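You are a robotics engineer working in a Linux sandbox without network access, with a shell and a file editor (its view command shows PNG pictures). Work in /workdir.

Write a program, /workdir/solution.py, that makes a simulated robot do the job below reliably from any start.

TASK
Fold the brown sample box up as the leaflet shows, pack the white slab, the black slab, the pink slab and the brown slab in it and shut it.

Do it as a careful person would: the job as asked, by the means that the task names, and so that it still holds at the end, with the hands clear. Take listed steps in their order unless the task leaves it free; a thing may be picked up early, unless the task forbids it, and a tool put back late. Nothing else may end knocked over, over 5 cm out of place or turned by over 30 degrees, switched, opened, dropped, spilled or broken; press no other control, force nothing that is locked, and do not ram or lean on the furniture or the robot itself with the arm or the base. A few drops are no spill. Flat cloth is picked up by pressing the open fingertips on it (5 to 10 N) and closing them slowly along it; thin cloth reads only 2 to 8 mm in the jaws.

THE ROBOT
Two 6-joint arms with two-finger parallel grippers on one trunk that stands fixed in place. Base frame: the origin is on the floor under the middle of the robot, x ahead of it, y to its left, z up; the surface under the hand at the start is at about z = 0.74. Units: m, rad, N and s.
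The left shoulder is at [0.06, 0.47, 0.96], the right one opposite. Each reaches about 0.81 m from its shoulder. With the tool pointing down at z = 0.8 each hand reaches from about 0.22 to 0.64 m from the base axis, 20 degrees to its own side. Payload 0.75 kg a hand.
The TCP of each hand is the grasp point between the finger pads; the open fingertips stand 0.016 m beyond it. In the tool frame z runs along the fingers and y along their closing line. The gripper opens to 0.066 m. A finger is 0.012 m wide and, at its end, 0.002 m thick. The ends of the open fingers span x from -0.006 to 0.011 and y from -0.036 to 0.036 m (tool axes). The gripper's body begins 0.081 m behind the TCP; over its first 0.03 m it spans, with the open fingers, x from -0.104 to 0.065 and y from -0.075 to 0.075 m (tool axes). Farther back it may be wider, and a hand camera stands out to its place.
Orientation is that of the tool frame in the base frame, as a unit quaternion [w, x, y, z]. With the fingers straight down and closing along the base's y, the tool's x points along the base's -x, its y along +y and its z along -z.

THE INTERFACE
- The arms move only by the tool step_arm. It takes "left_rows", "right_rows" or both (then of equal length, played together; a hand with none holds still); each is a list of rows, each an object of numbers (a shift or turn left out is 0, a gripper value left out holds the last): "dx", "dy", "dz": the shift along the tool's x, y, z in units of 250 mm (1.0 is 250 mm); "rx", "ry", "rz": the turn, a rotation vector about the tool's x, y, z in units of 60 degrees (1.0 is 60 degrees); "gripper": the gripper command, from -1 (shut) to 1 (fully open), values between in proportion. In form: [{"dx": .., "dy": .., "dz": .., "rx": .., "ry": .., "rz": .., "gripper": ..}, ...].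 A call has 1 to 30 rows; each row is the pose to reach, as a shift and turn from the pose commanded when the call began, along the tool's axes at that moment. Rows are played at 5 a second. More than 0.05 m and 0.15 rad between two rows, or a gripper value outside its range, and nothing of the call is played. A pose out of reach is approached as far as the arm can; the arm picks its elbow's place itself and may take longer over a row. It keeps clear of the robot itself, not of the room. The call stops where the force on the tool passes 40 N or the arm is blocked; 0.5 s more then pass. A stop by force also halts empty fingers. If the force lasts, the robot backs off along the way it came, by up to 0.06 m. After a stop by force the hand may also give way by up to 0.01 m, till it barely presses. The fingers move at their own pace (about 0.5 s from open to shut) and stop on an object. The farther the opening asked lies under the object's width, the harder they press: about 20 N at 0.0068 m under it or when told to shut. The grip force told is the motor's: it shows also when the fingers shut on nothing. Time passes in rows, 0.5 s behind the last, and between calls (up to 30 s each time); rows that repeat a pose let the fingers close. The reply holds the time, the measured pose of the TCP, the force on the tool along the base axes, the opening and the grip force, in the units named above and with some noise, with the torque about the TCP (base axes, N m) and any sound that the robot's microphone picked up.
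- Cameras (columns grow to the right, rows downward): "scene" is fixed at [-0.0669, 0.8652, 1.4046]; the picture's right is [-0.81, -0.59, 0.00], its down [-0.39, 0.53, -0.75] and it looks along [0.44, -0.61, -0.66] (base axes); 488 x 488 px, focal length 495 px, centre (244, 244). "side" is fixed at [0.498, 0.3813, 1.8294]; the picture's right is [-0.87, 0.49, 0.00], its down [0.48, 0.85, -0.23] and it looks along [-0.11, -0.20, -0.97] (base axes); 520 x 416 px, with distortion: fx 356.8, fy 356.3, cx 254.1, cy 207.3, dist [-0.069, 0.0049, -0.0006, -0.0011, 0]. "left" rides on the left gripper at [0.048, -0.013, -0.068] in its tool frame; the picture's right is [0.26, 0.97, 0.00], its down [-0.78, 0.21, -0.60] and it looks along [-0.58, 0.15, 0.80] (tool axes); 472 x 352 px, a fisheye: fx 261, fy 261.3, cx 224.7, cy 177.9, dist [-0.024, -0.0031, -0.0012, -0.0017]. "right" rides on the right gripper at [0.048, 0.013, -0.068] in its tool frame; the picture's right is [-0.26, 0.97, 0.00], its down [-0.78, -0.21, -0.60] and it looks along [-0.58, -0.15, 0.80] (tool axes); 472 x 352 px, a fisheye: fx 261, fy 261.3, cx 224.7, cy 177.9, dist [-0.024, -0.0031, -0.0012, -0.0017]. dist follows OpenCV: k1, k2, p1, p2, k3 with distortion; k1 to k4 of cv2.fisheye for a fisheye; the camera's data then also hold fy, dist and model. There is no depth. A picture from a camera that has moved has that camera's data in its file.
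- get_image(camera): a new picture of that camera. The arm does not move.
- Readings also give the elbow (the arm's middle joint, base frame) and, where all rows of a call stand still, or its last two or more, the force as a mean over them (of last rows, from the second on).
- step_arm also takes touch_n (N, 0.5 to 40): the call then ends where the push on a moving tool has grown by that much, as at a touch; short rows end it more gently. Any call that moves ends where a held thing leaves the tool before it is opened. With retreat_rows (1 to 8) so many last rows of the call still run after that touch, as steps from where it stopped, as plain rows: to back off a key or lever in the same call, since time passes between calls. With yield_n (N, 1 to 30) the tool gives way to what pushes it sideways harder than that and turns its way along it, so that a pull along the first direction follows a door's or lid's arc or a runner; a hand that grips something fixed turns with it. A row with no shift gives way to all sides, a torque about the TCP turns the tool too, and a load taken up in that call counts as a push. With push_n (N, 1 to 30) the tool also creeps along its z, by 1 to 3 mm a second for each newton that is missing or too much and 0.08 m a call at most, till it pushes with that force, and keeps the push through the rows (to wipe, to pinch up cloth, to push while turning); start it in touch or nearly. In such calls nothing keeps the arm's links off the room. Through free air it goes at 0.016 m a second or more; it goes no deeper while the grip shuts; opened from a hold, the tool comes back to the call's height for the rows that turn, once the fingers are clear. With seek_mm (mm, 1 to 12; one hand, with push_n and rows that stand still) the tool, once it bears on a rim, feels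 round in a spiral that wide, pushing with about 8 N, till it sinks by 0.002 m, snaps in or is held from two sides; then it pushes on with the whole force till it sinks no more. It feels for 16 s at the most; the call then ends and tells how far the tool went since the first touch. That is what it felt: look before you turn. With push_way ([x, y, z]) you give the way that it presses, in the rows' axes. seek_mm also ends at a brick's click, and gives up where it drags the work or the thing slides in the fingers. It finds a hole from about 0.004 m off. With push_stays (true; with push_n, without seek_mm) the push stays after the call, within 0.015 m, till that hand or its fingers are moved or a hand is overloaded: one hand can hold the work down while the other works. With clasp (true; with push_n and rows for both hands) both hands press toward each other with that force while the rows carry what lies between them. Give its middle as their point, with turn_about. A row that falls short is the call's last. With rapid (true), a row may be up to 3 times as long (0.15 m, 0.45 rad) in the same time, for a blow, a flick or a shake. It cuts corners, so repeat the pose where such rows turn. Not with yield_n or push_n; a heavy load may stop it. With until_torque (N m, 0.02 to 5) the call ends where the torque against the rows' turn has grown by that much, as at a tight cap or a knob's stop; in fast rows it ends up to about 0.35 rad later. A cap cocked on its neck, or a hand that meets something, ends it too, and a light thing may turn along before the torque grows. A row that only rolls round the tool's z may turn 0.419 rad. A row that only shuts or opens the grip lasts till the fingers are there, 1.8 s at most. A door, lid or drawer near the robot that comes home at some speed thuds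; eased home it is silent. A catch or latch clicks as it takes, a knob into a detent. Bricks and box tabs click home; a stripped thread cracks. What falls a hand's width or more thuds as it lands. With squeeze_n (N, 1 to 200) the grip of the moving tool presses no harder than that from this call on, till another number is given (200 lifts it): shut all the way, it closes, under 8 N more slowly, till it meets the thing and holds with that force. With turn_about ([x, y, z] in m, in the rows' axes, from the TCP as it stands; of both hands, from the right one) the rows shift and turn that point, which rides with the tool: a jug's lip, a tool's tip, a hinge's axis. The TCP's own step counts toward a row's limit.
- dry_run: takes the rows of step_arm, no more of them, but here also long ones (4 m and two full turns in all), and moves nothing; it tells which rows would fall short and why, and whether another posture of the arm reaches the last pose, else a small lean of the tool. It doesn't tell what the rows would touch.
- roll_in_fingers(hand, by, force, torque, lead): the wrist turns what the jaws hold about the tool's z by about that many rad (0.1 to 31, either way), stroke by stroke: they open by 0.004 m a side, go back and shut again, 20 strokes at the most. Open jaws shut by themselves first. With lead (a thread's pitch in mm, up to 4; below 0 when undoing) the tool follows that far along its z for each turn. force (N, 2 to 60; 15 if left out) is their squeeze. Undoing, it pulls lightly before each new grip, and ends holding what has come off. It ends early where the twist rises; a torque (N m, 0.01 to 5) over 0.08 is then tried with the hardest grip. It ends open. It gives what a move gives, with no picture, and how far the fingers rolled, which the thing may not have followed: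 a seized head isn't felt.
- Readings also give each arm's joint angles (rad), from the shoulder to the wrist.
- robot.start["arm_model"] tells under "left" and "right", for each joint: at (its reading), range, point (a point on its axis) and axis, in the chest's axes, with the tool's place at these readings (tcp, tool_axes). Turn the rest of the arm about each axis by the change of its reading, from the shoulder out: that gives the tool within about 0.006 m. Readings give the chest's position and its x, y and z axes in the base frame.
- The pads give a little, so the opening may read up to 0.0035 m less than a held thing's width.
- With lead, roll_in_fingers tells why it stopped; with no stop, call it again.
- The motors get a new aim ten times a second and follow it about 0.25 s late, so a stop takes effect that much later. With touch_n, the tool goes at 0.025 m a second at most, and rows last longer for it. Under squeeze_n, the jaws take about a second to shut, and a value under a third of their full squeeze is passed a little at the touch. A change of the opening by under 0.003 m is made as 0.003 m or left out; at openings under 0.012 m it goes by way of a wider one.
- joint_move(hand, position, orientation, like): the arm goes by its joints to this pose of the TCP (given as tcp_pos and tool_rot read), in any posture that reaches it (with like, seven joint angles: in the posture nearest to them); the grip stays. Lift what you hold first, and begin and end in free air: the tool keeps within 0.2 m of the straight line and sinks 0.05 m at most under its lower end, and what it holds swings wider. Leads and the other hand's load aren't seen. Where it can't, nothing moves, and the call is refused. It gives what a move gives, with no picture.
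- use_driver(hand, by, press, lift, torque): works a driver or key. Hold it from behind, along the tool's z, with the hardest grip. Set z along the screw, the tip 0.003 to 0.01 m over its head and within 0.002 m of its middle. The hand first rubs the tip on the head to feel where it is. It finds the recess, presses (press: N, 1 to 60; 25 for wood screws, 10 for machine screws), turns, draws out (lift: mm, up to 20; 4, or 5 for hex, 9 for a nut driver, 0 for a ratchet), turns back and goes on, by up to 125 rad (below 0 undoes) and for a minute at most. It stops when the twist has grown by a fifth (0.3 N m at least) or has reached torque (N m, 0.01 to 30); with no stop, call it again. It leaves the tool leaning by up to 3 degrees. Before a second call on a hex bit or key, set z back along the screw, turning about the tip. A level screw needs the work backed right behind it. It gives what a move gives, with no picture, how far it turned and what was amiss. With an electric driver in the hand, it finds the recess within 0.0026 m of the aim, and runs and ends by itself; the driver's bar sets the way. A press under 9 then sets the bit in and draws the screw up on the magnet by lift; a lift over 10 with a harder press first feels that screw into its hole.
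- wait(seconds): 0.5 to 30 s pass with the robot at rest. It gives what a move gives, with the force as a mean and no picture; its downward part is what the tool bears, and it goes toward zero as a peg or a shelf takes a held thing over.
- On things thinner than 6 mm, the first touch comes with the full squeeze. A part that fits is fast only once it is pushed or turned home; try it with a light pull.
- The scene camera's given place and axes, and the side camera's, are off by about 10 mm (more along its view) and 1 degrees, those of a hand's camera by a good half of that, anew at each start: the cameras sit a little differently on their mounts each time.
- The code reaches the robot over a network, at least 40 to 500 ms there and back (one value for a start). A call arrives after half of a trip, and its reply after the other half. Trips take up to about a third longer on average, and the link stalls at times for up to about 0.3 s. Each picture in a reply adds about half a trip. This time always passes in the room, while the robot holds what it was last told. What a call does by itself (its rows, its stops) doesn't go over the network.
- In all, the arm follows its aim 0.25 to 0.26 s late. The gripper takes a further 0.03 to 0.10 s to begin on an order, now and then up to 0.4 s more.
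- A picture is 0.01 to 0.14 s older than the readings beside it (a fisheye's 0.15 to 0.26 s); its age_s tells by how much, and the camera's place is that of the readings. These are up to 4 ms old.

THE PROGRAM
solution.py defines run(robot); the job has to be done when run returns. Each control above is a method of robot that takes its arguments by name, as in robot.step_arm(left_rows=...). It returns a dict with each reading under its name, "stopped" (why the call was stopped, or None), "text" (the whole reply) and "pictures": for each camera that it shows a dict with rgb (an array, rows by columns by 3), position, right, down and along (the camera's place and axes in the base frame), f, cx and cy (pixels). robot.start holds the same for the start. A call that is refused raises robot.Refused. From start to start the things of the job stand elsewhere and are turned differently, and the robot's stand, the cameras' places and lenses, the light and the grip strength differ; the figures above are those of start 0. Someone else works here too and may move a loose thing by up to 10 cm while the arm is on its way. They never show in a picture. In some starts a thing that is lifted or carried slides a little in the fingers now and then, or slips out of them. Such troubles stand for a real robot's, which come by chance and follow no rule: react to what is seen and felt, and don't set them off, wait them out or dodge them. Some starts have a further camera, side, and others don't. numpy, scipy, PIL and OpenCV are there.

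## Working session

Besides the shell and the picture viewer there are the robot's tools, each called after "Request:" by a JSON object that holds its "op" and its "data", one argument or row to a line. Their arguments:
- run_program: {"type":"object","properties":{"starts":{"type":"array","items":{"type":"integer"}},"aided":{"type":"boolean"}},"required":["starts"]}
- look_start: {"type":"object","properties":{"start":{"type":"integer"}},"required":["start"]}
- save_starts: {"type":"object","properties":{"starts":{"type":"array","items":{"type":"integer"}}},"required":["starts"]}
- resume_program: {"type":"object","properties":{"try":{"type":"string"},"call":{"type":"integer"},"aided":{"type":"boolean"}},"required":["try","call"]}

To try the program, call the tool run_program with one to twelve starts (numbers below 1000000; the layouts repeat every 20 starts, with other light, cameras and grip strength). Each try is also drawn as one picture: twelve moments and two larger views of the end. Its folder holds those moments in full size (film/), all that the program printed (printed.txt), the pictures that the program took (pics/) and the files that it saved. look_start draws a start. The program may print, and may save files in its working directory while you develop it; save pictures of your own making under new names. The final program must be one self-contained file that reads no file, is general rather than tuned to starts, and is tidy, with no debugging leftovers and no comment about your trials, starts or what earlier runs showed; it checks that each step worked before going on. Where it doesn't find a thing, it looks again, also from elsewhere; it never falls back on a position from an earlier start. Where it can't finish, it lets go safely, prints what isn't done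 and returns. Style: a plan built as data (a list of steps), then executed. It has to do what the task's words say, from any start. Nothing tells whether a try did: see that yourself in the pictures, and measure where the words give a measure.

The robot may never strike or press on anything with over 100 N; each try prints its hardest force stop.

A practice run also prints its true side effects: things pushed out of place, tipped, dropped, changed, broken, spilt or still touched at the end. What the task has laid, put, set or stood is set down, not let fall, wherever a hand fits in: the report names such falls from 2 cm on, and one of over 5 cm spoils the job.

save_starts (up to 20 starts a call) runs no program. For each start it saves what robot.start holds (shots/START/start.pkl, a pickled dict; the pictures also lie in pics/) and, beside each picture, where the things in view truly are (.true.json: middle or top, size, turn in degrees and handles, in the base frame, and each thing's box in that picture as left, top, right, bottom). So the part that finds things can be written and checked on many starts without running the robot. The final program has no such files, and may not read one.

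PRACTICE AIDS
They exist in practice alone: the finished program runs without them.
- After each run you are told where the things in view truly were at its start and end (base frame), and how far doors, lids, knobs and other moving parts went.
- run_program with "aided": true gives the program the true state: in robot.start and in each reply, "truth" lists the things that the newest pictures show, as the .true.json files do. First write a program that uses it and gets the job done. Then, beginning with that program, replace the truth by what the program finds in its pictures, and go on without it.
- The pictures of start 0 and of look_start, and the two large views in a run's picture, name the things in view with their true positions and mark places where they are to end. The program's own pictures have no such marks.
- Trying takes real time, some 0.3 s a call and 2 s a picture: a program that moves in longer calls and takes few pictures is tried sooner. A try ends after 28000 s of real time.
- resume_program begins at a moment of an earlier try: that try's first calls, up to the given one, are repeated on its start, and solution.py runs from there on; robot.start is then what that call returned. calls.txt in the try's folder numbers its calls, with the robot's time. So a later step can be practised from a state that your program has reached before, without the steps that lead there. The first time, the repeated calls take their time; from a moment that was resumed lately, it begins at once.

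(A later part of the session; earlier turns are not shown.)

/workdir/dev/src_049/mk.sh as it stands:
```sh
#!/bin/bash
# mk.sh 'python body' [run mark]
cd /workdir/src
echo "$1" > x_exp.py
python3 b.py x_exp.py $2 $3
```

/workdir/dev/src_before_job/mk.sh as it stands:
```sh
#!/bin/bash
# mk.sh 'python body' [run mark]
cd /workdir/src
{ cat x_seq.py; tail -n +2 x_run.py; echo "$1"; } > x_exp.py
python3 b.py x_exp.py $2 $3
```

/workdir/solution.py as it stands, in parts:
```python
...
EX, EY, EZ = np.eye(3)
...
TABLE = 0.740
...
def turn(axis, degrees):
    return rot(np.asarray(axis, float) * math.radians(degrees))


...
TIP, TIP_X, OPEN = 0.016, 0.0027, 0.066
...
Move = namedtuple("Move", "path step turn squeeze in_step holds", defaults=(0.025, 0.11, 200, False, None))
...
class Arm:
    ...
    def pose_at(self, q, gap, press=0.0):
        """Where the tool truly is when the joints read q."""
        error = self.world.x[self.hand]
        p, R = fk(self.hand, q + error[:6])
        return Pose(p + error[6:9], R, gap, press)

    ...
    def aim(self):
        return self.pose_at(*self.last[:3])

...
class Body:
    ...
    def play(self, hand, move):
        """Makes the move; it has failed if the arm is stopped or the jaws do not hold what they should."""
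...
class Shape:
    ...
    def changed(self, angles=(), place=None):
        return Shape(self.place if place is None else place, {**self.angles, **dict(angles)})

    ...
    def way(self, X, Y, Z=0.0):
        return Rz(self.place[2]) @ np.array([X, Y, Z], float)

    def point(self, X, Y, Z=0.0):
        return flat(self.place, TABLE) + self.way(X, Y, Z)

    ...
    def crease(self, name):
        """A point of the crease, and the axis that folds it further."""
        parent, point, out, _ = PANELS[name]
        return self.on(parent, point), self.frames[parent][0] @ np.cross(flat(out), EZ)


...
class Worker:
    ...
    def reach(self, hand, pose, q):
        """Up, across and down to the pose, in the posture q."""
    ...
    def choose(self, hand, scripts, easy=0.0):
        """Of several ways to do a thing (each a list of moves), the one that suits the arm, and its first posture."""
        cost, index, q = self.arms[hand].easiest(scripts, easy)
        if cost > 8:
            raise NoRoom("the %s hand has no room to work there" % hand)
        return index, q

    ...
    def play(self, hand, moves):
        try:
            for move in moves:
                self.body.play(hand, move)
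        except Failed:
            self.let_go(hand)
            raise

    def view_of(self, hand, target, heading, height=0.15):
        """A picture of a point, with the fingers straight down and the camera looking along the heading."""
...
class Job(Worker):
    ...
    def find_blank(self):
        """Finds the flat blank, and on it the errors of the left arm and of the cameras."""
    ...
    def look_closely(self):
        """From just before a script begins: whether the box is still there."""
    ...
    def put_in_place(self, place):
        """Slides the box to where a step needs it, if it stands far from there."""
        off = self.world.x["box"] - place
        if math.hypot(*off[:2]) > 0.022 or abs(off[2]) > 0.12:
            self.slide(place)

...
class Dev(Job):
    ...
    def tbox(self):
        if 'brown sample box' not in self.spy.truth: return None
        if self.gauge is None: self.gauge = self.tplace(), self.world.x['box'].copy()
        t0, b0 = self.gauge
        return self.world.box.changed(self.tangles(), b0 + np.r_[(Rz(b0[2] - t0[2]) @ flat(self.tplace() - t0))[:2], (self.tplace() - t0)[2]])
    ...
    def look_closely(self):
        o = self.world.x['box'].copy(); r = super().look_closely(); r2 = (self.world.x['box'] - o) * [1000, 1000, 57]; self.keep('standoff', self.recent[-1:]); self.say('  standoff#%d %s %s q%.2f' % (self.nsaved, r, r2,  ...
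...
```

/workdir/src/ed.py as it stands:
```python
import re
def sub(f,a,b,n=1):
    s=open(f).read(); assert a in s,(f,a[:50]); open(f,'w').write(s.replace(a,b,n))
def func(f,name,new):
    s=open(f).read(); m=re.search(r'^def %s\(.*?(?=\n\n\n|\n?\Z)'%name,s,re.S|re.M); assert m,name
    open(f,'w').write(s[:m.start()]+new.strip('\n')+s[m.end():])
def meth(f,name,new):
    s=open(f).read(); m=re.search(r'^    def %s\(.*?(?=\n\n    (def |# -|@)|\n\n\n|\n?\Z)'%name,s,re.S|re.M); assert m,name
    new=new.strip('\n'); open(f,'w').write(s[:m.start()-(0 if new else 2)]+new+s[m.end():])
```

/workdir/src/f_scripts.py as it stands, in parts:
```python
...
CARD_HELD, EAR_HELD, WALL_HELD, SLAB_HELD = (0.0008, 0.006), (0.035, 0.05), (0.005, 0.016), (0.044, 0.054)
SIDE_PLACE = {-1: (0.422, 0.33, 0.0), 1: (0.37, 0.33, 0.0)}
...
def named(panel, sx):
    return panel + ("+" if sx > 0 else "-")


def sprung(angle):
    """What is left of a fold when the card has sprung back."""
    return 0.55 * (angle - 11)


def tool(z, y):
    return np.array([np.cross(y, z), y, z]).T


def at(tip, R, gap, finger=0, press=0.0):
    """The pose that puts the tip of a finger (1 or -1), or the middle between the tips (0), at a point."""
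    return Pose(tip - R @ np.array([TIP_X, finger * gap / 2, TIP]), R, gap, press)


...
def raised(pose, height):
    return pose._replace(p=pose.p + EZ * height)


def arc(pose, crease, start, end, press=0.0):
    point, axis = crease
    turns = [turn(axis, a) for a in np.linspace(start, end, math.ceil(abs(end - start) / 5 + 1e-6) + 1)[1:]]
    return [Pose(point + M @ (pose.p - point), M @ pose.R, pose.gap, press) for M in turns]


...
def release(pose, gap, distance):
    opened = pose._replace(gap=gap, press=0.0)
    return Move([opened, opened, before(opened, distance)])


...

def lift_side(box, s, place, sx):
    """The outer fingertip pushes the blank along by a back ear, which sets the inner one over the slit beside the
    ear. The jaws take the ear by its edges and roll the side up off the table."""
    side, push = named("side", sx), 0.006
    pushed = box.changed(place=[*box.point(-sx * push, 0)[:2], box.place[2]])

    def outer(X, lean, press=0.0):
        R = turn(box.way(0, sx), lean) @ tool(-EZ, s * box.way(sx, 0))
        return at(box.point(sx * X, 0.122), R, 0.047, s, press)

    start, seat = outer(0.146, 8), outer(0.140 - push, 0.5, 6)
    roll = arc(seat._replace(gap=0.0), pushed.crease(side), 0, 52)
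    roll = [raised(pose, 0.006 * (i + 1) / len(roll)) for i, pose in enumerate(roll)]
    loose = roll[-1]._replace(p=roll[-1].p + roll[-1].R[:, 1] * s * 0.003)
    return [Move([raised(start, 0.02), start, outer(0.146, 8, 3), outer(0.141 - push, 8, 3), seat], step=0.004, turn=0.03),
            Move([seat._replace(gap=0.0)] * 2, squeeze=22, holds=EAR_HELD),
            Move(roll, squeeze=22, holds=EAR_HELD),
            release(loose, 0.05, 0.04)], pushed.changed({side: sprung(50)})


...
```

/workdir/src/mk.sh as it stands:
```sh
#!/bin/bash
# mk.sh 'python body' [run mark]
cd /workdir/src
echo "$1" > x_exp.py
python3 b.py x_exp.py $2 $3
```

Request:
{"op": "run_program", "data": {
  "starts": [4,0,7],
  "aided": true
}}

```text
start 4: the program ran to its end; ended at 335 s after 194 calls; force stops 3, the hardest at 40 N; side effects: none; picture: runs/053_start4/film.png
truly, at the start (base frame, m): brown sample box middle [0.288, 0.194, 0.741], turned -6.0 degrees; white slab middle [0.42, -0.112, 0.759], turned 173.0 degrees; brown sample box inside top [0.288, 0.196, 0.743], turned -6.0 degrees; black slab middle [0.331, -0.098, 0.759], turned 168.0 degrees; pink slab middle [0.404, -0.216, 0.759], turned 170.0 degrees; brown slab middle [0.315, -0.202, 0.759], turned 175.0 degrees; sample job board middle [0.368, -0.157, 0.744], turned 171.0 degrees; brown sample box front wall middle [0.276, 0.073, 0.741], turned to -0.0 degrees (shut 90.0, open 0.0); brown sample box right front ear middle [0.393, 0.061, 0.741], turned to -0.0 degrees (shut 90.0, open 0.0); brown sample box right side middle [0.405, 0.183, 0.741], turned to 0.0 degrees (shut 90.0, open 0.0); brown sample box wall top middle [0.273, 0.044, 0.741], turned to -0.0 degrees (shut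 90.0, open 0.0); brown sample box inner wall middle [0.27, 0.016, 0.741], turned to 0.0 degrees (shut 90.0, open 0.0); brown sample box left front ear middle [0.16, 0.084, 0.741], turned to -0.0 degrees (shut 90.0, open 0.0); brown sample box left side middle [0.172, 0.206, 0.741], turned to -0.0 degrees (shut 90.0, open 0.0); brown sample box back wall middle [0.3, 0.316, 0.741], turned to -0.0 degrees (shut 90.0, open 0.0); brown sample box right back ear middle [0.417, 0.304, 0.741], turned to 0.0 degrees (shut 90.0, open 0.0)
truly, at the end (base frame, m): brown sample box middle [0.418, 0.261, 0.742], turned -18.0 degrees; white slab middle [0.42, -0.112, 0.759], turned 173.0 degrees; brown sample box inside top [0.419, 0.262, 0.743], turned -18.0 degrees; black slab middle [0.331, -0.098, 0.759], turned 168.0 degrees; pink slab middle [0.404, -0.216, 0.759], turned 170.0 degrees; brown slab middle [0.315, -0.202, 0.759], turned 175.0 degrees; brown sample box left side middle [0.313, 0.295, 0.759], turned to 41.5 degrees (shut 90.0, open 0.0); brown sample box left front ear middle [0.275, 0.179, 0.758], turned to -0.4 degrees (shut 90.0, open 0.0); brown sample box left back ear middle [0.35, 0.411, 0.757], turned to -4.1 degrees (shut 90.0, open 0.0); brown sample box front wall middle [0.38, 0.144, 0.742], turned to 0.4 degrees (shut 90.0, open 0.0); brown sample box right side middle [0.513, 0.23, 0.766], turned to 71.2 degrees (shut 90.0, open 0.0); brown sample box back wall middle [0.456, 0.377, 0.742], turned to -0.5 degrees (shut 90.0, open 0.0); brown sample box wall top middle [0.371, 0.117, 0.742], turned to 0.1 degrees (shut 90.0, open 0.0); brown sample box inner wall middle [0.362, 0.09, 0.742], turned to 0.2 degrees (shut 90.0, open 0.0); brown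 sample box right front ear middle [0.475, 0.113, 0.765], turned to -1.1 degrees (shut 90.0, open 0.0); brown sample box right back ear middle [0.551, 0.345, 0.766], turned to 1.0 degrees (shut 90.0, open 0.0)
truly, parts that move: brown sample box front wall turns from 90 (shut) to 0 (open) degrees: -0 at the start, -0 to 0.8 on the way, 0.4 at the end; brown sample box right front ear turns from 90 (shut) to 0 (open) degrees: -0 at the start, -1.8 to -0 on the way, -1.1 at the end; brown sample box right side turns from 90 (shut) to 0 (open) degrees: 0 at the start, 0 to 136.5 on the way, 71.2 at the end; brown sample box wall top turns from 90 (shut) to 0 (open) degrees: -0 at the start, -0 to 0.3 on the way, 0.1 at the end; brown sample box inner wall turns from 90 (shut) to 0 (open) degrees: 0 at the start, 0 to 0.2 on the way, 0.2 at the end; brown sample box left front ear turns from 90 (shut) to 0 (open) degrees: -0 at the start, -0.4 to 0.7 on the way, -0.4 at the end; brown sample box left side turns from 90 (shut) to 0 (open) degrees: -0 at the start, -0 to 77.5 on the way, 41.5 at the end; brown sample box back wall turns from 90 (shut) to 0 (open) degrees: -0 at the start, -2 to 8.6 on the way, -0.5 at the end
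1 +0: x2.5 z2.3 F0 g47.4 b-3 | x0.8 z1.4 F0 g44.4 b-5 | x0.7 z20.1 F7 g44.4 b-5 | x3.5 z48.0 F-13 g50.3 b-6 |
1 -3: x2.7 z2.6 F2 g47.4 b-1 | x1.3 z2.0 F0 g40.7 b-5 | x-0.1 z19.1 F5 g40.3 b-5 | x0.4 z47.5 F-15 g50.3 b-9 |
1 +3: x1.9 z1.9 F0 g46.6 b0 | x1.8 z2.7 F1 g39.6 b1 | x-0.0 z19.3 F7 g2.2 b32 | FAIL ft hand's jaws stand at 2.2 mm
1 +0: x2.7 z2.6 F1 g46.6 b5 | x-0.6 z2.0 F2 g2.2 b17 | FAIL ft hand's jaws stand at 2.2 mm
1 -2: x2.7 z2.6 F2 g46.6 b2 | x-0.1 z2.7 F3 g2.2 b16 | FAIL ft hand's jaws stand at 2.2 mm
1 +2: x2.6 z2.1 F1 g46.6 b7 | x1.9 z2.3 F2 g1.9 b23 | FAIL ft hand's jaws stand at 1.9 mm
-1 +0: x0.0 z1.4 F9 g47.7 b-0 | FAIL d pose is now the measured one
-1 -3: x8.1 z-0.1 F27 g45.1 b-1 | x2.6 z-0.0 F15 g44.4 b-6 | x-1.2 z20.6 F5 g44.4 b-12 | x0.3 z46.9 F4 g50.3 b-11 |
-1 +3: x1.1 z2.7 F27 g45.1 b-6 | x-0.9 z2.7 F26 g41.4 b-7 | x-4.8 z28.1 F19 g18.1 b-7 | FAIL t hand's jaws stand at 18.1 mm
-1 +0: x5.7 z-0.7 F18 g45.5 b-1 | x0.0 z-0.4 F4 g35.9 b24 | FAIL d pose is now the measured one
-1 -2: x7.0 z-0.3 F22 g44.0 b-0 | x0.0 z-0.2 F0 g20.4 b29 | FAIL d pose is now the measured one
-1 +2: x5.3 z-0.6 F18 g45.1 b1 | x1.6 z-0.3 F17 g7.4 b36 | FAIL ft hand's jaws stand at 7.4 mm

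start 0: the program crashed; ended at 257 s after 174 calls; force stops 3, the hardest at 58 N; side effects: sample box left back ear is still touched; picture: runs/053_start0/film.png
truly, at the start (base frame, m): brown sample box middle [0.43, 0.306, 0.741], turned 2.0 degrees; white slab middle [0.488, -0.065, 0.759], turned -152.0 degrees; brown sample box inside top [0.43, 0.307, 0.743], turned 2.0 degrees; black slab middle [0.407, -0.104, 0.759], turned -157.0 degrees; pink slab middle [0.534, -0.159, 0.759], turned -155.0 degrees; brown slab middle [0.453, -0.198, 0.759], turned -150.0 degrees; brown sample box left front ear middle [0.317, 0.18, 0.741], turned to -0.0 degrees (shut 90.0, open 0.0); sample job board middle [0.47, -0.131, 0.744], turned -154.0 degrees; brown sample box wall top middle [0.435, 0.155, 0.741], turned to -0.0 degrees (shut 90.0, open 0.0); brown sample box front wall middle [0.434, 0.184, 0.741], turned to -0.0 degrees (shut 90.0, open 0.0); brown sample box inner wall middle [0.435, 0.126, 0.741], turned to 0.0 degrees (shut 90.0, open 0.0); brown sample box left side middle [0.313, 0.302, 0.741], turned to 0.0 degrees (shut 90.0, open 0.0); brown sample box right front ear middle [0.551, 0.187, 0.741], turned to -0.0 degrees (shut 90.0, open 0.0); brown sample box left back ear middle [0.309, 0.424, 0.741], turned to 0.0 degrees (shut 90.0, open 0.0); brown sample box right side middle [0.547, 0.31, 0.741], turned to 0.0 degrees (shut 90.0, open 0.0); brown sample box back wall middle [0.426, 0.428, 0.741], turned to -0.0 degrees (shut 90.0, open 0.0)
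truly, at the end (base frame, m): brown sample box middle [0.423, 0.309, 0.742], turned -6.0 degrees; white slab middle [0.488, -0.065, 0.759], turned -152.0 degrees; brown sample box inside top [0.423, 0.311, 0.743], turned -6.0 degrees; black slab middle [0.407, -0.104, 0.759], turned -157.0 degrees; pink slab middle [0.534, -0.159, 0.759], turned -155.0 degrees; brown slab middle [0.453, -0.198, 0.759], turned -150.0 degrees; brown sample box left back ear middle [0.324, 0.442, 0.757], turned to -4.9 degrees (shut 90.0, open 0.0); brown sample box back wall middle [0.435, 0.431, 0.742], turned to -1.1 degrees (shut 90.0, open 0.0); brown sample box left side middle [0.312, 0.321, 0.759], turned to 40.9 degrees (shut 90.0, open 0.0); brown sample box left lid wing middle [0.342, 0.562, 0.742], turned to 1.2 degrees (shut 90.0, open 0.0); brown sample box lid middle [0.448, 0.547, 0.742], turned to 0.8 degrees (shut 90.0, open 0.0); brown sample box right back ear middle [0.537, 0.42, 0.766], turned to 0.1 degrees (shut 90.0, open 0.0); brown sample box left front ear middle [0.3, 0.199, 0.758], turned to 0.0 degrees (shut 90.0, open 0.0); brown sample box right side middle [0.524, 0.299, 0.765], turned to 65.9 degrees (shut 90.0, open 0.0); brown sample box right lid wing middle [0.555, 0.54, 0.742], turned to 0.2 degrees (shut 90.0, open 0.0); brown sample box lid flap middle [0.46, 0.659, 0.742], turned to 0.1 degrees (shut 90.0, open 0.0)
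truly, parts that move: brown sample box left front ear turns from 90 (shut) to 0 (open) degrees: -0 at the start, -0 to 0.8 on the way, 0 at the end; brown sample box wall top turns from 90 (shut) to 0 (open) degrees: -0 at the start, -0 to 0.1 on the way, -0 at the end; brown sample box front wall turns from 90 (shut) to 0 (open) degrees: -0 at the start, -0.1 to 0.7 on the way, -0.1 at the end; brown sample box inner wall turns from 90 (shut) to 0 (open) degrees: 0 at the start, 0 to 0.1 on the way, -0 at the end; brown sample box left side turns from 90 (shut) to 0 (open) degrees: 0 at the start, 0 to 81 on the way, 40.9 at the end; brown sample box right front ear turns from 90 (shut) to 0 (open) degrees: -0 at the start, -1.1 to -0 on the way, -1.1 at the end; brown sample box left back ear turns from 90 (shut) to 0 (open) degrees: 0 at the start, -7.6 to 1.7 on the way, -4.9 at the end; brown sample box right side turns from 90 (shut) to 0 (open) degrees: 0 at the start, 0 to 135.7 on the way, 65.9 at the end
1 +0: x1.7 z3.2 F2 g47.3 b-3 | x0.7 z3.0 F0 g44.5 b-4 | x-0.7 z20.9 F3 g44.5 b-5 | x1.8 z46.9 F-11 g50.4 b-7 |
1 -3: x2.4 z3.0 F3 g47.3 b-1 | x0.7 z1.1 F0 g40.2 b-5 | x-0.2 z20.9 F5 g40.2 b-6 | x1.1 z47.7 F-11 g50.2 b-8 |
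1 +3: x1.4 z3.1 F2 g46.7 b0 | x0.8 z3.5 F2 g38.5 b1 | x-0.2 z20.4 F5 g2.3 b37 | FAIL ft hand's jaws stand at 2.3 mm
1 +0: x2.1 z3.1 F2 g46.4 b2 | x1.0 z3.6 F4 g2.1 b20 | FAIL ft hand's jaws stand at 2.1 mm
1 -2: x2.5 z3.1 F0 g46.4 b1 | x-1.5 z2.9 F2 g2.2 b14 | FAIL ft hand's jaws stand at 2.2 mm
1 +2: x2.4 z3.2 F2 g46.5 b3 | x1.4 z3.5 F3 g2.2 b22 | FAIL ft hand's jaws stand at 2.2 mm
-1 +0: x3.5 z2.6 F27 g44.9 b-3 | x4.3 z2.1 F30 g44.1 b-3 | x0.6 z21.1 F5 g43.8 b-4 | x1.2 z46.4 F3 g49.8 b-4 |
-1 -3: x0.0 z2.5 F9 g47.7 b-0 | FAIL d pose is now the measured one
-1 +3: x4.8 z2.9 F33 g43.8 b-4 | x0.0 z3.3 F1 g26.8 b-4 | FAIL d pose is now the measured one
-1 +0: x4.0 z2.4 F26 g44.7 b-1 | x3.1 z0.2 F20 g42.3 b-2 | x1.4 z19.0 F4 g42.3 b-5 | x0.6 z44.9 F4 g50.3 b-6 |
-1 -2: x4.6 z0.4 F21 g44.9 b-1 | x0.8 z0.3 F18 g4.9 b25 | FAIL ft hand's jaws stand at 4.9 mm
-1 +2: x5.0 z0.3 F17 g45.4 b1 | x1.9 z0.2 F18 g6.8 b28 | FAIL ft hand's jaws stand at 6.8 mm
Traceback (most recent call last):
  File "solution.py", line 1808, in run
    print(line); o=A.aim._replace(gap=.05,press=0); W.body.play('left',Move([o,raised(o,.03)]))
                                                    ~~~~~~~~~~~^^^^^^^^^^^^^^^^^^^^^^^^^^^^^^^^
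  File "solution.py", line 1701, in logged
    try: play(hand, move)
         ~~~~^^^^^^^^^^^^
  File "solution.py", line 355, in play
    raise Failed(trouble)
<run_path>.Failed: stopped in row 3 (left hand): the force on the tool passed its limit at 58 N (the readings are from after the stop); the commanded pose is now the measured one

start 7: the program ran to its end; ended at 360 s after 195 calls; force stops 3, the hardest at 47 N; side effects: none; picture: runs/053_start7/film.png
truly, at the start (base frame, m): brown sample box middle [0.316, 0.169, 0.741], turned 10.0 degrees; white slab middle [0.497, -0.215, 0.759], turned 113.0 degrees; brown sample box inside top [0.315, 0.171, 0.743], turned 10.0 degrees; black slab middle [0.465, -0.132, 0.759], turned 108.0 degrees; pink slab middle [0.399, -0.253, 0.759], turned 110.0 degrees; brown slab middle [0.367, -0.17, 0.759], turned 115.0 degrees; brown sample box right side middle [0.431, 0.19, 0.741], turned to 0.0 degrees (shut 90.0, open 0.0); brown sample box right front ear middle [0.453, 0.069, 0.741], turned to -0.0 degrees (shut 90.0, open 0.0); brown sample box front wall middle [0.338, 0.049, 0.741], turned to -0.0 degrees (shut 90.0, open 0.0); brown sample box wall top middle [0.343, 0.02, 0.741], turned to -0.0 degrees (shut 90.0, open 0.0); brown sample box right back ear middle [0.409, 0.31, 0.741], turned to 0.0 degrees (shut 90.0, open 0.0); brown sample box back wall middle [0.294, 0.289, 0.741], turned to -0.0 degrees (shut 90.0, open 0.0); brown sample box inner wall middle [0.348, -0.008, 0.741], turned to 0.0 degrees (shut 90.0, open 0.0); brown sample box left side middle [0.201, 0.148, 0.741], turned to 0.0 degrees (shut 90.0, open 0.0); brown sample box left front ear middle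 [0.223, 0.027, 0.741], turned to -0.0 degrees (shut 90.0, open 0.0); brown sample box left back ear middle [0.179, 0.268, 0.741], turned to 0.0 degrees (shut 90.0, open 0.0)
truly, at the end (base frame, m): brown sample box middle [0.459, 0.339, 0.741], turned 5.0 degrees; white slab middle [0.497, -0.215, 0.759], turned 113.0 degrees; brown sample box inside top [0.459, 0.34, 0.743], turned 5.0 degrees; black slab middle [0.465, -0.132, 0.759], turned 108.0 degrees; pink slab middle [0.399, -0.253, 0.759], turned 110.0 degrees; brown slab middle [0.367, -0.17, 0.759], turned 115.0 degrees; brown sample box left side middle [0.343, 0.329, 0.748], turned to 15.0 degrees (shut 90.0, open 0.0); brown sample box left back ear middle [0.334, 0.451, 0.748], turned to -0.9 degrees (shut 90.0, open 0.0); brown sample box left front ear middle [0.353, 0.207, 0.748], turned to 0.6 degrees (shut 90.0, open 0.0); brown sample box back wall middle [0.449, 0.46, 0.741], turned to -0.0 degrees (shut 90.0, open 0.0); brown sample box front wall middle [0.469, 0.217, 0.742], turned to 0.5 degrees (shut 90.0, open 0.0); brown sample box wall top middle [0.471, 0.188, 0.742], turned to 0.1 degrees (shut 90.0, open 0.0); brown sample box right side middle [0.561, 0.347, 0.765], turned to 65.7 degrees (shut 90.0, open 0.0); brown sample box inner wall middle [0.474, 0.16, 0.742], turned to 0.1 degrees (shut 90.0, open 0.0); brown sample box right back ear middle [0.551, 0.468, 0.765], turned to -0.5 degrees (shut 90.0, open 0.0); brown sample box right front ear middle [0.571, 0.225, 0.765], turned to -0.2 degrees (shut 90.0, open 0.0)
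truly, parts that move: brown sample box right side turns from 90 (shut) to 0 (open) degrees: 0 at the start, 0 to 133.3 on the way, 65.7 at the end; brown sample box right front ear turns from 90 (shut) to 0 (open) degrees: -0 at the start, -0.3 to -0 on the way, -0.2 at the end; brown sample box front wall turns from 90 (shut) to 0 (open) degrees: -0 at the start, -0.1 to 1 on the way, 0.5 at the end; brown sample box wall top turns from 90 (shut) to 0 (open) degrees: -0 at the start, -0 to 0.1 on the way, 0.1 at the end; brown sample box right back ear turns from 90 (shut) to 0 (open) degrees: 0 at the start, -7.7 to 5.3 on the way, -0.5 at the end; brown sample box back wall turns from 90 (shut) to 0 (open) degrees: -0 at the start, -0.9 to 4.3 on the way, -0 at the end; brown sample box inner wall turns from 90 (shut) to 0 (open) degrees: 0 at the start, 0 to 0.1 on the way, 0.1 at the end; brown sample box left side turns from 90 (shut) to 0 (open) degrees: 0 at the start, 0 to 48.5 on the way, 15 at the end
1 +0: x2.9 z2.7 F1 g47.0 b-2 | x0.9 z1.7 F0 g44.5 b-4 | x0.8 z19.8 F4 g44.5 b-5 | x2.2 z48.1 F-12 g50.4 b-6 |
1 -3: x2.7 z2.8 F1 g47.0 b0 | x0.9 z1.9 F0 g40.5 b-4 | x0.8 z20.3 F5 g40.5 b-5 | x0.5 z47.8 F-11 g50.4 b-6 |
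1 +3: x1.7 z2.5 F3 g46.8 b0 | x1.1 z2.9 F5 g39.1 b1 | x0.2 z20.1 F4 g2.9 b32 | FAIL ft hand's jaws stand at 2.9 mm
1 +0: x2.1 z2.5 F3 g47.0 b1 | x-1.4 z2.7 F2 g2.1 b16 | FAIL ft hand's jaws stand at 2.1 mm
1 -2: x2.9 z2.6 F2 g46.4 b1 | x-1.1 z2.8 F3 g2.1 b15 | FAIL ft hand's jaws stand at 2.1 mm
1 +2: x2.1 z2.5 F1 g46.6 b1 | x-1.7 z3.0 F1 g2.1 b18 | FAIL ft hand's jaws stand at 2.1 mm
-1 +0: x3.5 z2.5 F29 g45.1 b-5 | x0.0 z3.1 F1 g16.8 b-11 | FAIL d pose is now the measured one
-1 -3: x0.0 z1.7 F9 g47.5 b-0 | FAIL d pose is now the measured one
-1 +3: x3.4 z2.5 F28 g45.6 b-5 | x0.0 z2.8 F3 g5.0 b-10 | FAIL d pose is now the measured one
-1 +0: x2.5 z2.7 F25 g45.6 b-6 | x1.8 z2.5 F29 g41.8 b-6 | x-0.5 z20.0 F4 g0.0 b-5 | FAIL ft hand's jaws stand at 0.0 mm
-1 -2: x7.6 z0.1 F26 g45.4 b-1 | x3.4 z0.1 F17 g44.5 b-5 | x-1.3 z20.7 F6 g44.5 b-11 | x0.8 z47.9 F4 g49.6 b-12 |
-1 +2: x3.4 z2.5 F26 g44.9 b-16 | x1.2 z2.6 F27 g38.0 b-16 | x1.3 z19.6 F4 g0.2 b-13 | FAIL ft hand's jaws stand at 0.2 mm
```

```bash
cd /workdir/src; export PYTHONPATH=/workdir/src; python3 /tmp/e1.py && ./mk.sh "$(cat body_lift.txt)" && grep -n "astride(OPEN" ../solution.py
```

```text
970:    start, seat = astride(OPEN, 2.4, 0.002), astride(gap, 0, 0.0, 7)
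```

Request:
{"op": "run_program", "data": {
  "starts": [4,0],
  "aided": true
}}

```text
start 4: the program ran to its end; ended at 410 s after 210 calls; force stops 0; side effects: none; picture: runs/054_start4/film.png
truly, at the start (base frame, m): brown sample box middle [0.288, 0.194, 0.741], turned -6.0 degrees; white slab middle [0.42, -0.112, 0.759], turned 173.0 degrees; brown sample box inside top [0.288, 0.196, 0.743], turned -6.0 degrees; black slab middle [0.331, -0.098, 0.759], turned 168.0 degrees; pink slab middle [0.404, -0.216, 0.759], turned 170.0 degrees; brown slab middle [0.315, -0.202, 0.759], turned 175.0 degrees; sample job board middle [0.368, -0.157, 0.744], turned 171.0 degrees; brown sample box front wall middle [0.276, 0.073, 0.741], turned to -0.0 degrees (shut 90.0, open 0.0); brown sample box right front ear middle [0.393, 0.061, 0.741], turned to -0.0 degrees (shut 90.0, open 0.0); brown sample box right side middle [0.405, 0.183, 0.741], turned to 0.0 degrees (shut 90.0, open 0.0); brown sample box wall top middle [0.273, 0.044, 0.741], turned to -0.0 degrees (shut 90.0, open 0.0); brown sample box inner wall middle [0.27, 0.016, 0.741], turned to 0.0 degrees (shut 90.0, open 0.0); brown sample box left front ear middle [0.16, 0.084, 0.741], turned to -0.0 degrees (shut 90.0, open 0.0); brown sample box left side middle [0.172, 0.206, 0.741], turned to -0.0 degrees (shut 90.0, open 0.0); brown sample box back wall middle [0.3, 0.316, 0.741], turned to -0.0 degrees (shut 90.0, open 0.0); brown sample box right back ear middle [0.417, 0.304, 0.741], turned to 0.0 degrees (shut 90.0, open 0.0)
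truly, at the end (base frame, m): brown sample box middle [0.419, 0.307, 0.742], turned 5.0 degrees; white slab middle [0.42, -0.112, 0.759], turned 173.0 degrees; brown sample box inside top [0.419, 0.308, 0.743], turned 5.0 degrees; black slab middle [0.331, -0.098, 0.759], turned 168.0 degrees; pink slab middle [0.404, -0.216, 0.759], turned 170.0 degrees; brown slab middle [0.315, -0.202, 0.759], turned 175.0 degrees; brown sample box left side middle [0.302, 0.296, 0.742], turned to 1.0 degrees (shut 90.0, open 0.0); brown sample box left back ear middle [0.292, 0.418, 0.743], turned to 1.2 degrees (shut 90.0, open 0.0); brown sample box left front ear middle [0.313, 0.174, 0.742], turned to 0.0 degrees (shut 90.0, open 0.0); brown sample box back wall middle [0.408, 0.428, 0.741], turned to 0.0 degrees (shut 90.0, open 0.0); brown sample box front wall middle [0.429, 0.185, 0.742], turned to -0.0 degrees (shut 90.0, open 0.0); brown sample box wall top middle [0.432, 0.156, 0.741], turned to 0.0 degrees (shut 90.0, open 0.0); brown sample box inner wall middle [0.434, 0.128, 0.742], turned to 0.0 degrees (shut 90.0, open 0.0); brown sample box right side middle [0.536, 0.317, 0.742], turned to 1.0 degrees (shut 90.0, open 0.0); brown sample box left lid wing middle [0.291, 0.539, 0.742], turned to 0.1 degrees (shut 90.0, open 0.0); brown sample box right back ear middle [0.525, 0.438, 0.742], turned to 0.7 degrees (shut 90.0, open 0.0)
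truly, parts that move: brown sample box front wall turns from 90 (shut) to 0 (open) degrees: -0 at the start, -0 to 0.1 on the way, -0 at the end; brown sample box right front ear turns from 90 (shut) to 0 (open) degrees: -0 at the start, -0 to -0 on the way, 0 at the end; brown sample box right side turns from 90 (shut) to 0 (open) degrees: 0 at the start, 0 to 2 on the way, 1 at the end; brown sample box wall top turns from 90 (shut) to 0 (open) degrees: -0 at the start, -0 to -0 on the way, 0 at the end; brown sample box inner wall turns from 90 (shut) to 0 (open) degrees: 0 at the start, 0 to 0 on the way, 0 at the end; brown sample box left front ear turns from 90 (shut) to 0 (open) degrees: -0 at the start, -0 to -0 on the way, 0 at the end; brown sample box left side turns from 90 (shut) to 0 (open) degrees: -0 at the start, -0 to 4.1 on the way, 1 at the end; brown sample box back wall turns from 90 (shut) to 0 (open) degrees: -0 at the start, -0 to -0 on the way, 0 at the end
1 +0: x0.0 z1.3 F12 g65.9 b0 | x0.1 z1.3 F11 g51.4 b-2 | x0.9 z2.4 F3 g49.6 b-3 | x0.7 z2.2 F0 g44.4 b-5 |
1 -3: x-0.4 z1.2 F14 g65.9 b0 | x0.0 z1.4 F10 g48.5 b-6 | x0.8 z2.8 F2 g48.5 b-6 | x0.4 z1.9 F1 g44.4 b-8 |
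1 +3: x-0.2 z1.0 F10 g65.9 b0 | x0.5 z1.3 F11 g51.4 b1 | x1.4 z2.8 F4 g49.6 b1 | x0.5 z1.9 F1 g44.4 b-2 |
1 +0: x0.3 z1.4 F10 g65.5 b0 | x1.2 z1.7 F10 g50.7 b-1 | x1.6 z2.6 F4 g49.2 b-1 | x1.0 z2.6 F0 g44.4 b-5 |
1 -2: x-0.6 z1.3 F15 g65.9 b0 | x0.3 z1.6 F10 g48.5 b-4 | x0.3 z2.6 F5 g48.5 b-4 | x-0.4 z2.1 F0 g44.4 b-7 |
1 +2: x-0.6 z1.1 F10 g65.9 b0 | x0.8 z1.4 F8 g48.8 b-1 | x1.0 z2.6 F8 g48.8 b-1 | x1.0 z1.4 F1 g44.4 b-3 |
-1 +0: x0.3 z1.0 F10 g65.9 b-0 | x1.8 z1.3 F13 g52.9 b-0 | x1.1 z2.4 F32 g52.9 b-0 | x0.5 z2.3 F30 g52.5 b-1 | FAIL t hand's jaws stand at 52.5 mm
-1 -3: x-0.6 z1.4 F6 g65.9 b-0 | x0.2 z1.1 F15 g53.3 b-4 | x0.6 z2.4 F23 g51.8 b-4 | x-0.5 z2.5 F29 g51.8 b-5 | FAIL t hand's jaws stand at 51.8 mm
-1 +3: x2.1 z1.1 F8 g65.9 b-0 | x0.6 z1.5 F13 g53.3 b2 | x1.5 z2.6 F28 g51.1 b2 | x0.6 z2.5 F24 g51.1 b1 | FAIL t hand's jaws stand at 51.1 mm
-1 +0: x-0.1 z1.4 F8 g65.9 b-0 | x2.2 z1.2 F15 g54.8 b1 | x2.2 z2.6 F29 g52.5 b1 | x1.1 z2.6 F26 g52.5 b-1 | FAIL t hand's jaws stand at 52.5 mm
-1 -2: x1.4 z1.2 F7 g65.9 b-0 | x1.4 z1.4 F12 g50.7 b-3 | x1.8 z2.2 F25 g50.3 b-3 | x0.3 z2.4 F28 g50.3 b-5 | FAIL t hand's jaws stand at 50.3 mm
-1 +2: x0.4 z1.1 F12 g65.9 b-0 | x1.3 z1.3 F18 g52.2 b2 | x0.9 z2.3 F25 g52.2 b1 | x0.1 z2.4 F28 g51.8 b-0 | FAIL t hand's jaws stand at 51.8 mm

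start 0: the program ran to its end; ended at 356 s after 196 calls; force stops 2, the hardest at 48 N; side effects: none; picture: runs/054_start0/film.png
truly, at the start (base frame, m): brown sample box middle [0.43, 0.306, 0.741], turned 2.0 degrees; white slab middle [0.488, -0.065, 0.759], turned -152.0 degrees; brown sample box inside top [0.43, 0.307, 0.743], turned 2.0 degrees; black slab middle [0.407, -0.104, 0.759], turned -157.0 degrees; pink slab middle [0.534, -0.159, 0.759], turned -155.0 degrees; brown slab middle [0.453, -0.198, 0.759], turned -150.0 degrees; brown sample box left front ear middle [0.317, 0.18, 0.741], turned to -0.0 degrees (shut 90.0, open 0.0); sample job board middle [0.47, -0.131, 0.744], turned -154.0 degrees; brown sample box wall top middle [0.435, 0.155, 0.741], turned to -0.0 degrees (shut 90.0, open 0.0); brown sample box front wall middle [0.434, 0.184, 0.741], turned to -0.0 degrees (shut 90.0, open 0.0); brown sample box inner wall middle [0.435, 0.126, 0.741], turned to 0.0 degrees (shut 90.0, open 0.0); brown sample box left side middle [0.313, 0.302, 0.741], turned to 0.0 degrees (shut 90.0, open 0.0); brown sample box right front ear middle [0.551, 0.187, 0.741], turned to -0.0 degrees (shut 90.0, open 0.0); brown sample box left back ear middle [0.309, 0.424, 0.741], turned to 0.0 degrees (shut 90.0, open 0.0); brown sample box right side middle [0.547, 0.31, 0.741], turned to 0.0 degrees (shut 90.0, open 0.0); brown sample box back wall middle [0.426, 0.428, 0.741], turned to -0.0 degrees (shut 90.0, open 0.0)
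truly, at the end (base frame, m): brown sample box middle [0.446, 0.326, 0.742], turned 6.0 degrees; white slab middle [0.488, -0.065, 0.759], turned -152.0 degrees; brown sample box inside top [0.446, 0.328, 0.743], turned 6.0 degrees; black slab middle [0.407, -0.104, 0.759], turned -157.0 degrees; pink slab middle [0.534, -0.159, 0.759], turned -155.0 degrees; brown slab middle [0.453, -0.198, 0.759], turned -150.0 degrees; brown sample box left side middle [0.329, 0.314, 0.742], turned to 1.0 degrees (shut 90.0, open 0.0); brown sample box left back ear middle [0.318, 0.436, 0.743], turned to 1.1 degrees (shut 90.0, open 0.0); brown sample box left front ear middle [0.342, 0.193, 0.742], turned to 0.0 degrees (shut 90.0, open 0.0); brown sample box back wall middle [0.434, 0.448, 0.742], turned to -0.0 degrees (shut 90.0, open 0.0); brown sample box front wall middle [0.458, 0.204, 0.742], turned to -0.0 degrees (shut 90.0, open 0.0); brown sample box wall top middle [0.461, 0.176, 0.741], turned to 0.0 degrees (shut 90.0, open 0.0); brown sample box right side middle [0.563, 0.338, 0.742], turned to 1.0 degrees (shut 90.0, open 0.0); brown sample box inner wall middle [0.464, 0.147, 0.742], turned to 0.0 degrees (shut 90.0, open 0.0); brown sample box left lid wing middle [0.315, 0.557, 0.742], turned to 0.1 degrees (shut 90.0, open 0.0); brown sample box right back ear middle [0.55, 0.459, 0.742], turned to 0.7 degrees (shut 90.0, open 0.0)
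truly, parts that move: brown sample box left front ear turns from 90 (shut) to 0 (open) degrees: -0 at the start, -0 to -0 on the way, 0 at the end; brown sample box wall top turns from 90 (shut) to 0 (open) degrees: -0 at the start, -0 to -0 on the way, 0 at the end; brown sample box front wall turns from 90 (shut) to 0 (open) degrees: -0 at the start, -0 to -0 on the way, -0 at the end; brown sample box inner wall turns from 90 (shut) to 0 (open) degrees: 0 at the start, 0 to 0 on the way, 0 at the end; brown sample box left side turns from 90 (shut) to 0 (open) degrees: 0 at the start, -0.1 to 4.4 on the way, 1 at the end; brown sample box right front ear turns from 90 (shut) to 0 (open) degrees: -0 at the start, -0 to -0 on the way, -0 at the end; brown sample box left back ear turns from 90 (shut) to 0 (open) degrees: 0 at the start, 0 to 1.8 on the way, 1.1 at the end; brown sample box right side turns from 90 (shut) to 0 (open) degrees: 0 at the start, 0 to 1.9 on the way, 1 at the end
1 +0: x-1.1 z1.4 F11 g65.1 b0 | x-0.3 z1.9 F11 g51.9 b-2 | x-0.3 z2.8 F5 g50.7 b-3 | x-0.9 z2.2 F1 g44.5 b-6 |
1 -3: x-1.2 z4.4 F14 g65.3 b0 | x2.4 z3.4 F10 g48.1 b-3 | x2.4 z3.1 F4 g47.1 b-3 | x0.4 z2.7 F4 g0.0 b4 | FAIL ft hand's jaws stand at 0.0 mm
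1 +3: x-0.5 z1.9 F10 g64.9 b0 | x0.7 z1.2 F8 g50.7 b1 | x2.3 z3.0 F3 g49.0 b1 | x1.0 z2.6 F0 g44.5 b-1 |
1 +0: x-1.1 z1.4 F8 g65.7 b0 | x0.1 z1.5 F8 g51.7 b-4 | x0.6 z2.8 F4 g49.7 b-5 | x-0.9 z2.0 F0 g44.5 b-8 |
1 -2: x-1.1 z2.1 F11 g65.0 b-1 | x0.9 z1.8 F11 g52.0 b-3 | x0.9 z2.7 F5 g50.4 b-4 | x0.6 z2.9 F2 g44.5 b-6 |
1 +2: x-1.1 z1.4 F12 g65.3 b0 | x0.3 z1.8 F13 g52.9 b0 | x1.3 z3.2 F4 g49.1 b-1 | x-0.0 z1.8 F0 g44.5 b-3 |
-1 +0: x0.3 z1.6 F14 g65.9 b-0 | x0.4 z2.1 F16 g56.9 b1 | x0.0 z3.0 F3 g63.8 b-3 | FAIL d pose is now the measured one
-1 -3: x-2.3 z4.5 F25 g66.0 b-0 | x2.9 z3.3 F35 g50.1 b-3 | x2.1 z2.7 F31 g47.7 b-3 | x0.0 z3.3 F16 g35.2 b-13 | FAIL d pose is now the measured one
-1 +3: x0.0 z1.9 F15 g65.0 b-0 | x-0.2 z2.1 F15 g53.4 b2 | x0.3 z2.6 F25 g53.3 b2 | x-0.3 z2.7 F28 g53.0 b1 | FAIL t hand's jaws stand at 53.0 mm
-1 +0: x0.9 z2.0 F8 g65.9 b-0 | x3.7 z2.0 F15 g51.2 b-0 | x3.1 z2.9 F29 g51.1 b-0 | x2.3 z2.7 F31 g51.0 b-1 | FAIL t hand's jaws stand at 51.0 mm
-1 -2: x1.6 z2.0 F12 g66.0 b-0 | x2.3 z1.9 F16 g56.2 b1 | x3.3 z3.1 F26 g54.0 b1 | x2.2 z3.1 F26 g53.8 b-1 | FAIL t hand's jaws stand at 53.8 mm
-1 +2: x-0.3 z1.5 F10 g65.5 b-0 | x1.6 z1.6 F14 g54.7 b2 | x0.9 z2.6 F26 g54.6 b2 | x-0.5 z2.9 F26 g54.5 b1 | FAIL t hand's jaws stand at 54.5 mm
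```

```bash
cd /workdir/src; export PYTHONPATH=/workdir/src; cat > /tmp/e1.py <<'EOF'
from ed import *
func('f_scripts.py','lift_side','''
def lift_side(box, s, place, sx, lean=1.7, press=2.5):
    """The jaws come down astride a back ear, the outer fingertip a little lower. As they close, it pushes the ear's
    edge till the inner one drops into the slit beside the ear. They hold the ear by its edges and roll the side up."""
    side, middle = named("side", sx), 0.113
    pushed = box.changed(place=[*box.point(sx * (middle - 0.1175), 0)[:2], box.place[2]])
    R = turn(box.way(0, sx), lean) @ tool(-EZ, s * box.way(sx, 0))
    start = at(box.point(sx * middle, 0.122, 0.002), R, OPEN)
    closing = [start._replace(gap=gap / 1000, press=press) for gap in (62, 58, 55, 51.5, 48, 44.5, 44.5, 41, 41, 41)]
    roll = arc(start._replace(gap=0.0), pushed.crease(side), 0, 52)
    roll = [raised(pose, 0.005 * (i + 1) / len(roll)) for i, pose in enumerate(roll)]
    loose = roll[-1]._replace(p=roll[-1].p + roll[-1].R[:, 1] * s * 0.003)
    return [Move([raised(start, 0.02), start, start._replace(press=press)], step=0.004),
            Move(closing), Move([closing[-1]._replace(gap=0.0)] * 2, holds=EAR_HELD),
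            Move(roll, holds=EAR_HELD),
            release(loose, 0.05, 0.04)], pushed.changed({side: sprung(50)})
''')
EOF
python3 /tmp/e1.py
cat > body_lift.txt <<'EOF'
def run(robot):
    W=Dev(robot); A=W.arms['left']; W.find_blank(); W.tbox()
    for sx in (-1,1):
        W.put_in_place(SIDE_PLACE[sx]); out=[]
        for off,lean,press in ((0,1.7,2.5),(-.002,1.7,2.5),(.003,1.7,2.5),(0,1.7,0.5),(0,2.5,2.5),(0,1,2.5)):
            box=W.world.box; moves=[lift_side(box,s,None,sx,lean)[0] for s in (1,-1)]; i,q=W.choose('left',moves); s=(1,-1)[i]
            W.reach('left',moves[i][0].path[0],q); W.look_closely(); t0=W.tbox(); box=W.world.box
            moves,after=lift_side(box.changed(place=[*box.point(sx*off,0)[:2],box.place[2]]),s,None,sx,lean,press); line='%d %+.0f %.1f %.1f:'%(sx,off*1000,lean,press)
            line+=' F%d'%W.body.reply['left_wrist_force'][2]
            try:
                for m in moves[:3]:
                    try: W.body.play('left',m)
                    finally:
                        p=A.pose_at(A.q,A.gap); e=p.p-A.aim.p
                        line+=' | x%.0f z%.1f F%d g%.1f b%.0f'%(e@box.way(sx,0)*1000,(p.p[2]-TIP-TABLE)*1000,W.body.reply['left_wrist_force'][2],A.gap*1000,(W.tbox().place[0]-t0.place[0])*1000*sx)
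            except Failed as e: line+=' FAIL'
            print(line); o=A.aim._replace(gap=.048,press=0); W.body.play('left',Move([o,raised(o,.03)]))
            W.view_of('left',box.point(0,.05),.5); W.world.box=W.tbox()
EOF
./mk.sh "$(cat body_lift.txt)" && grep -c "lean=1.7" ../solution.py
```

```text
1
```

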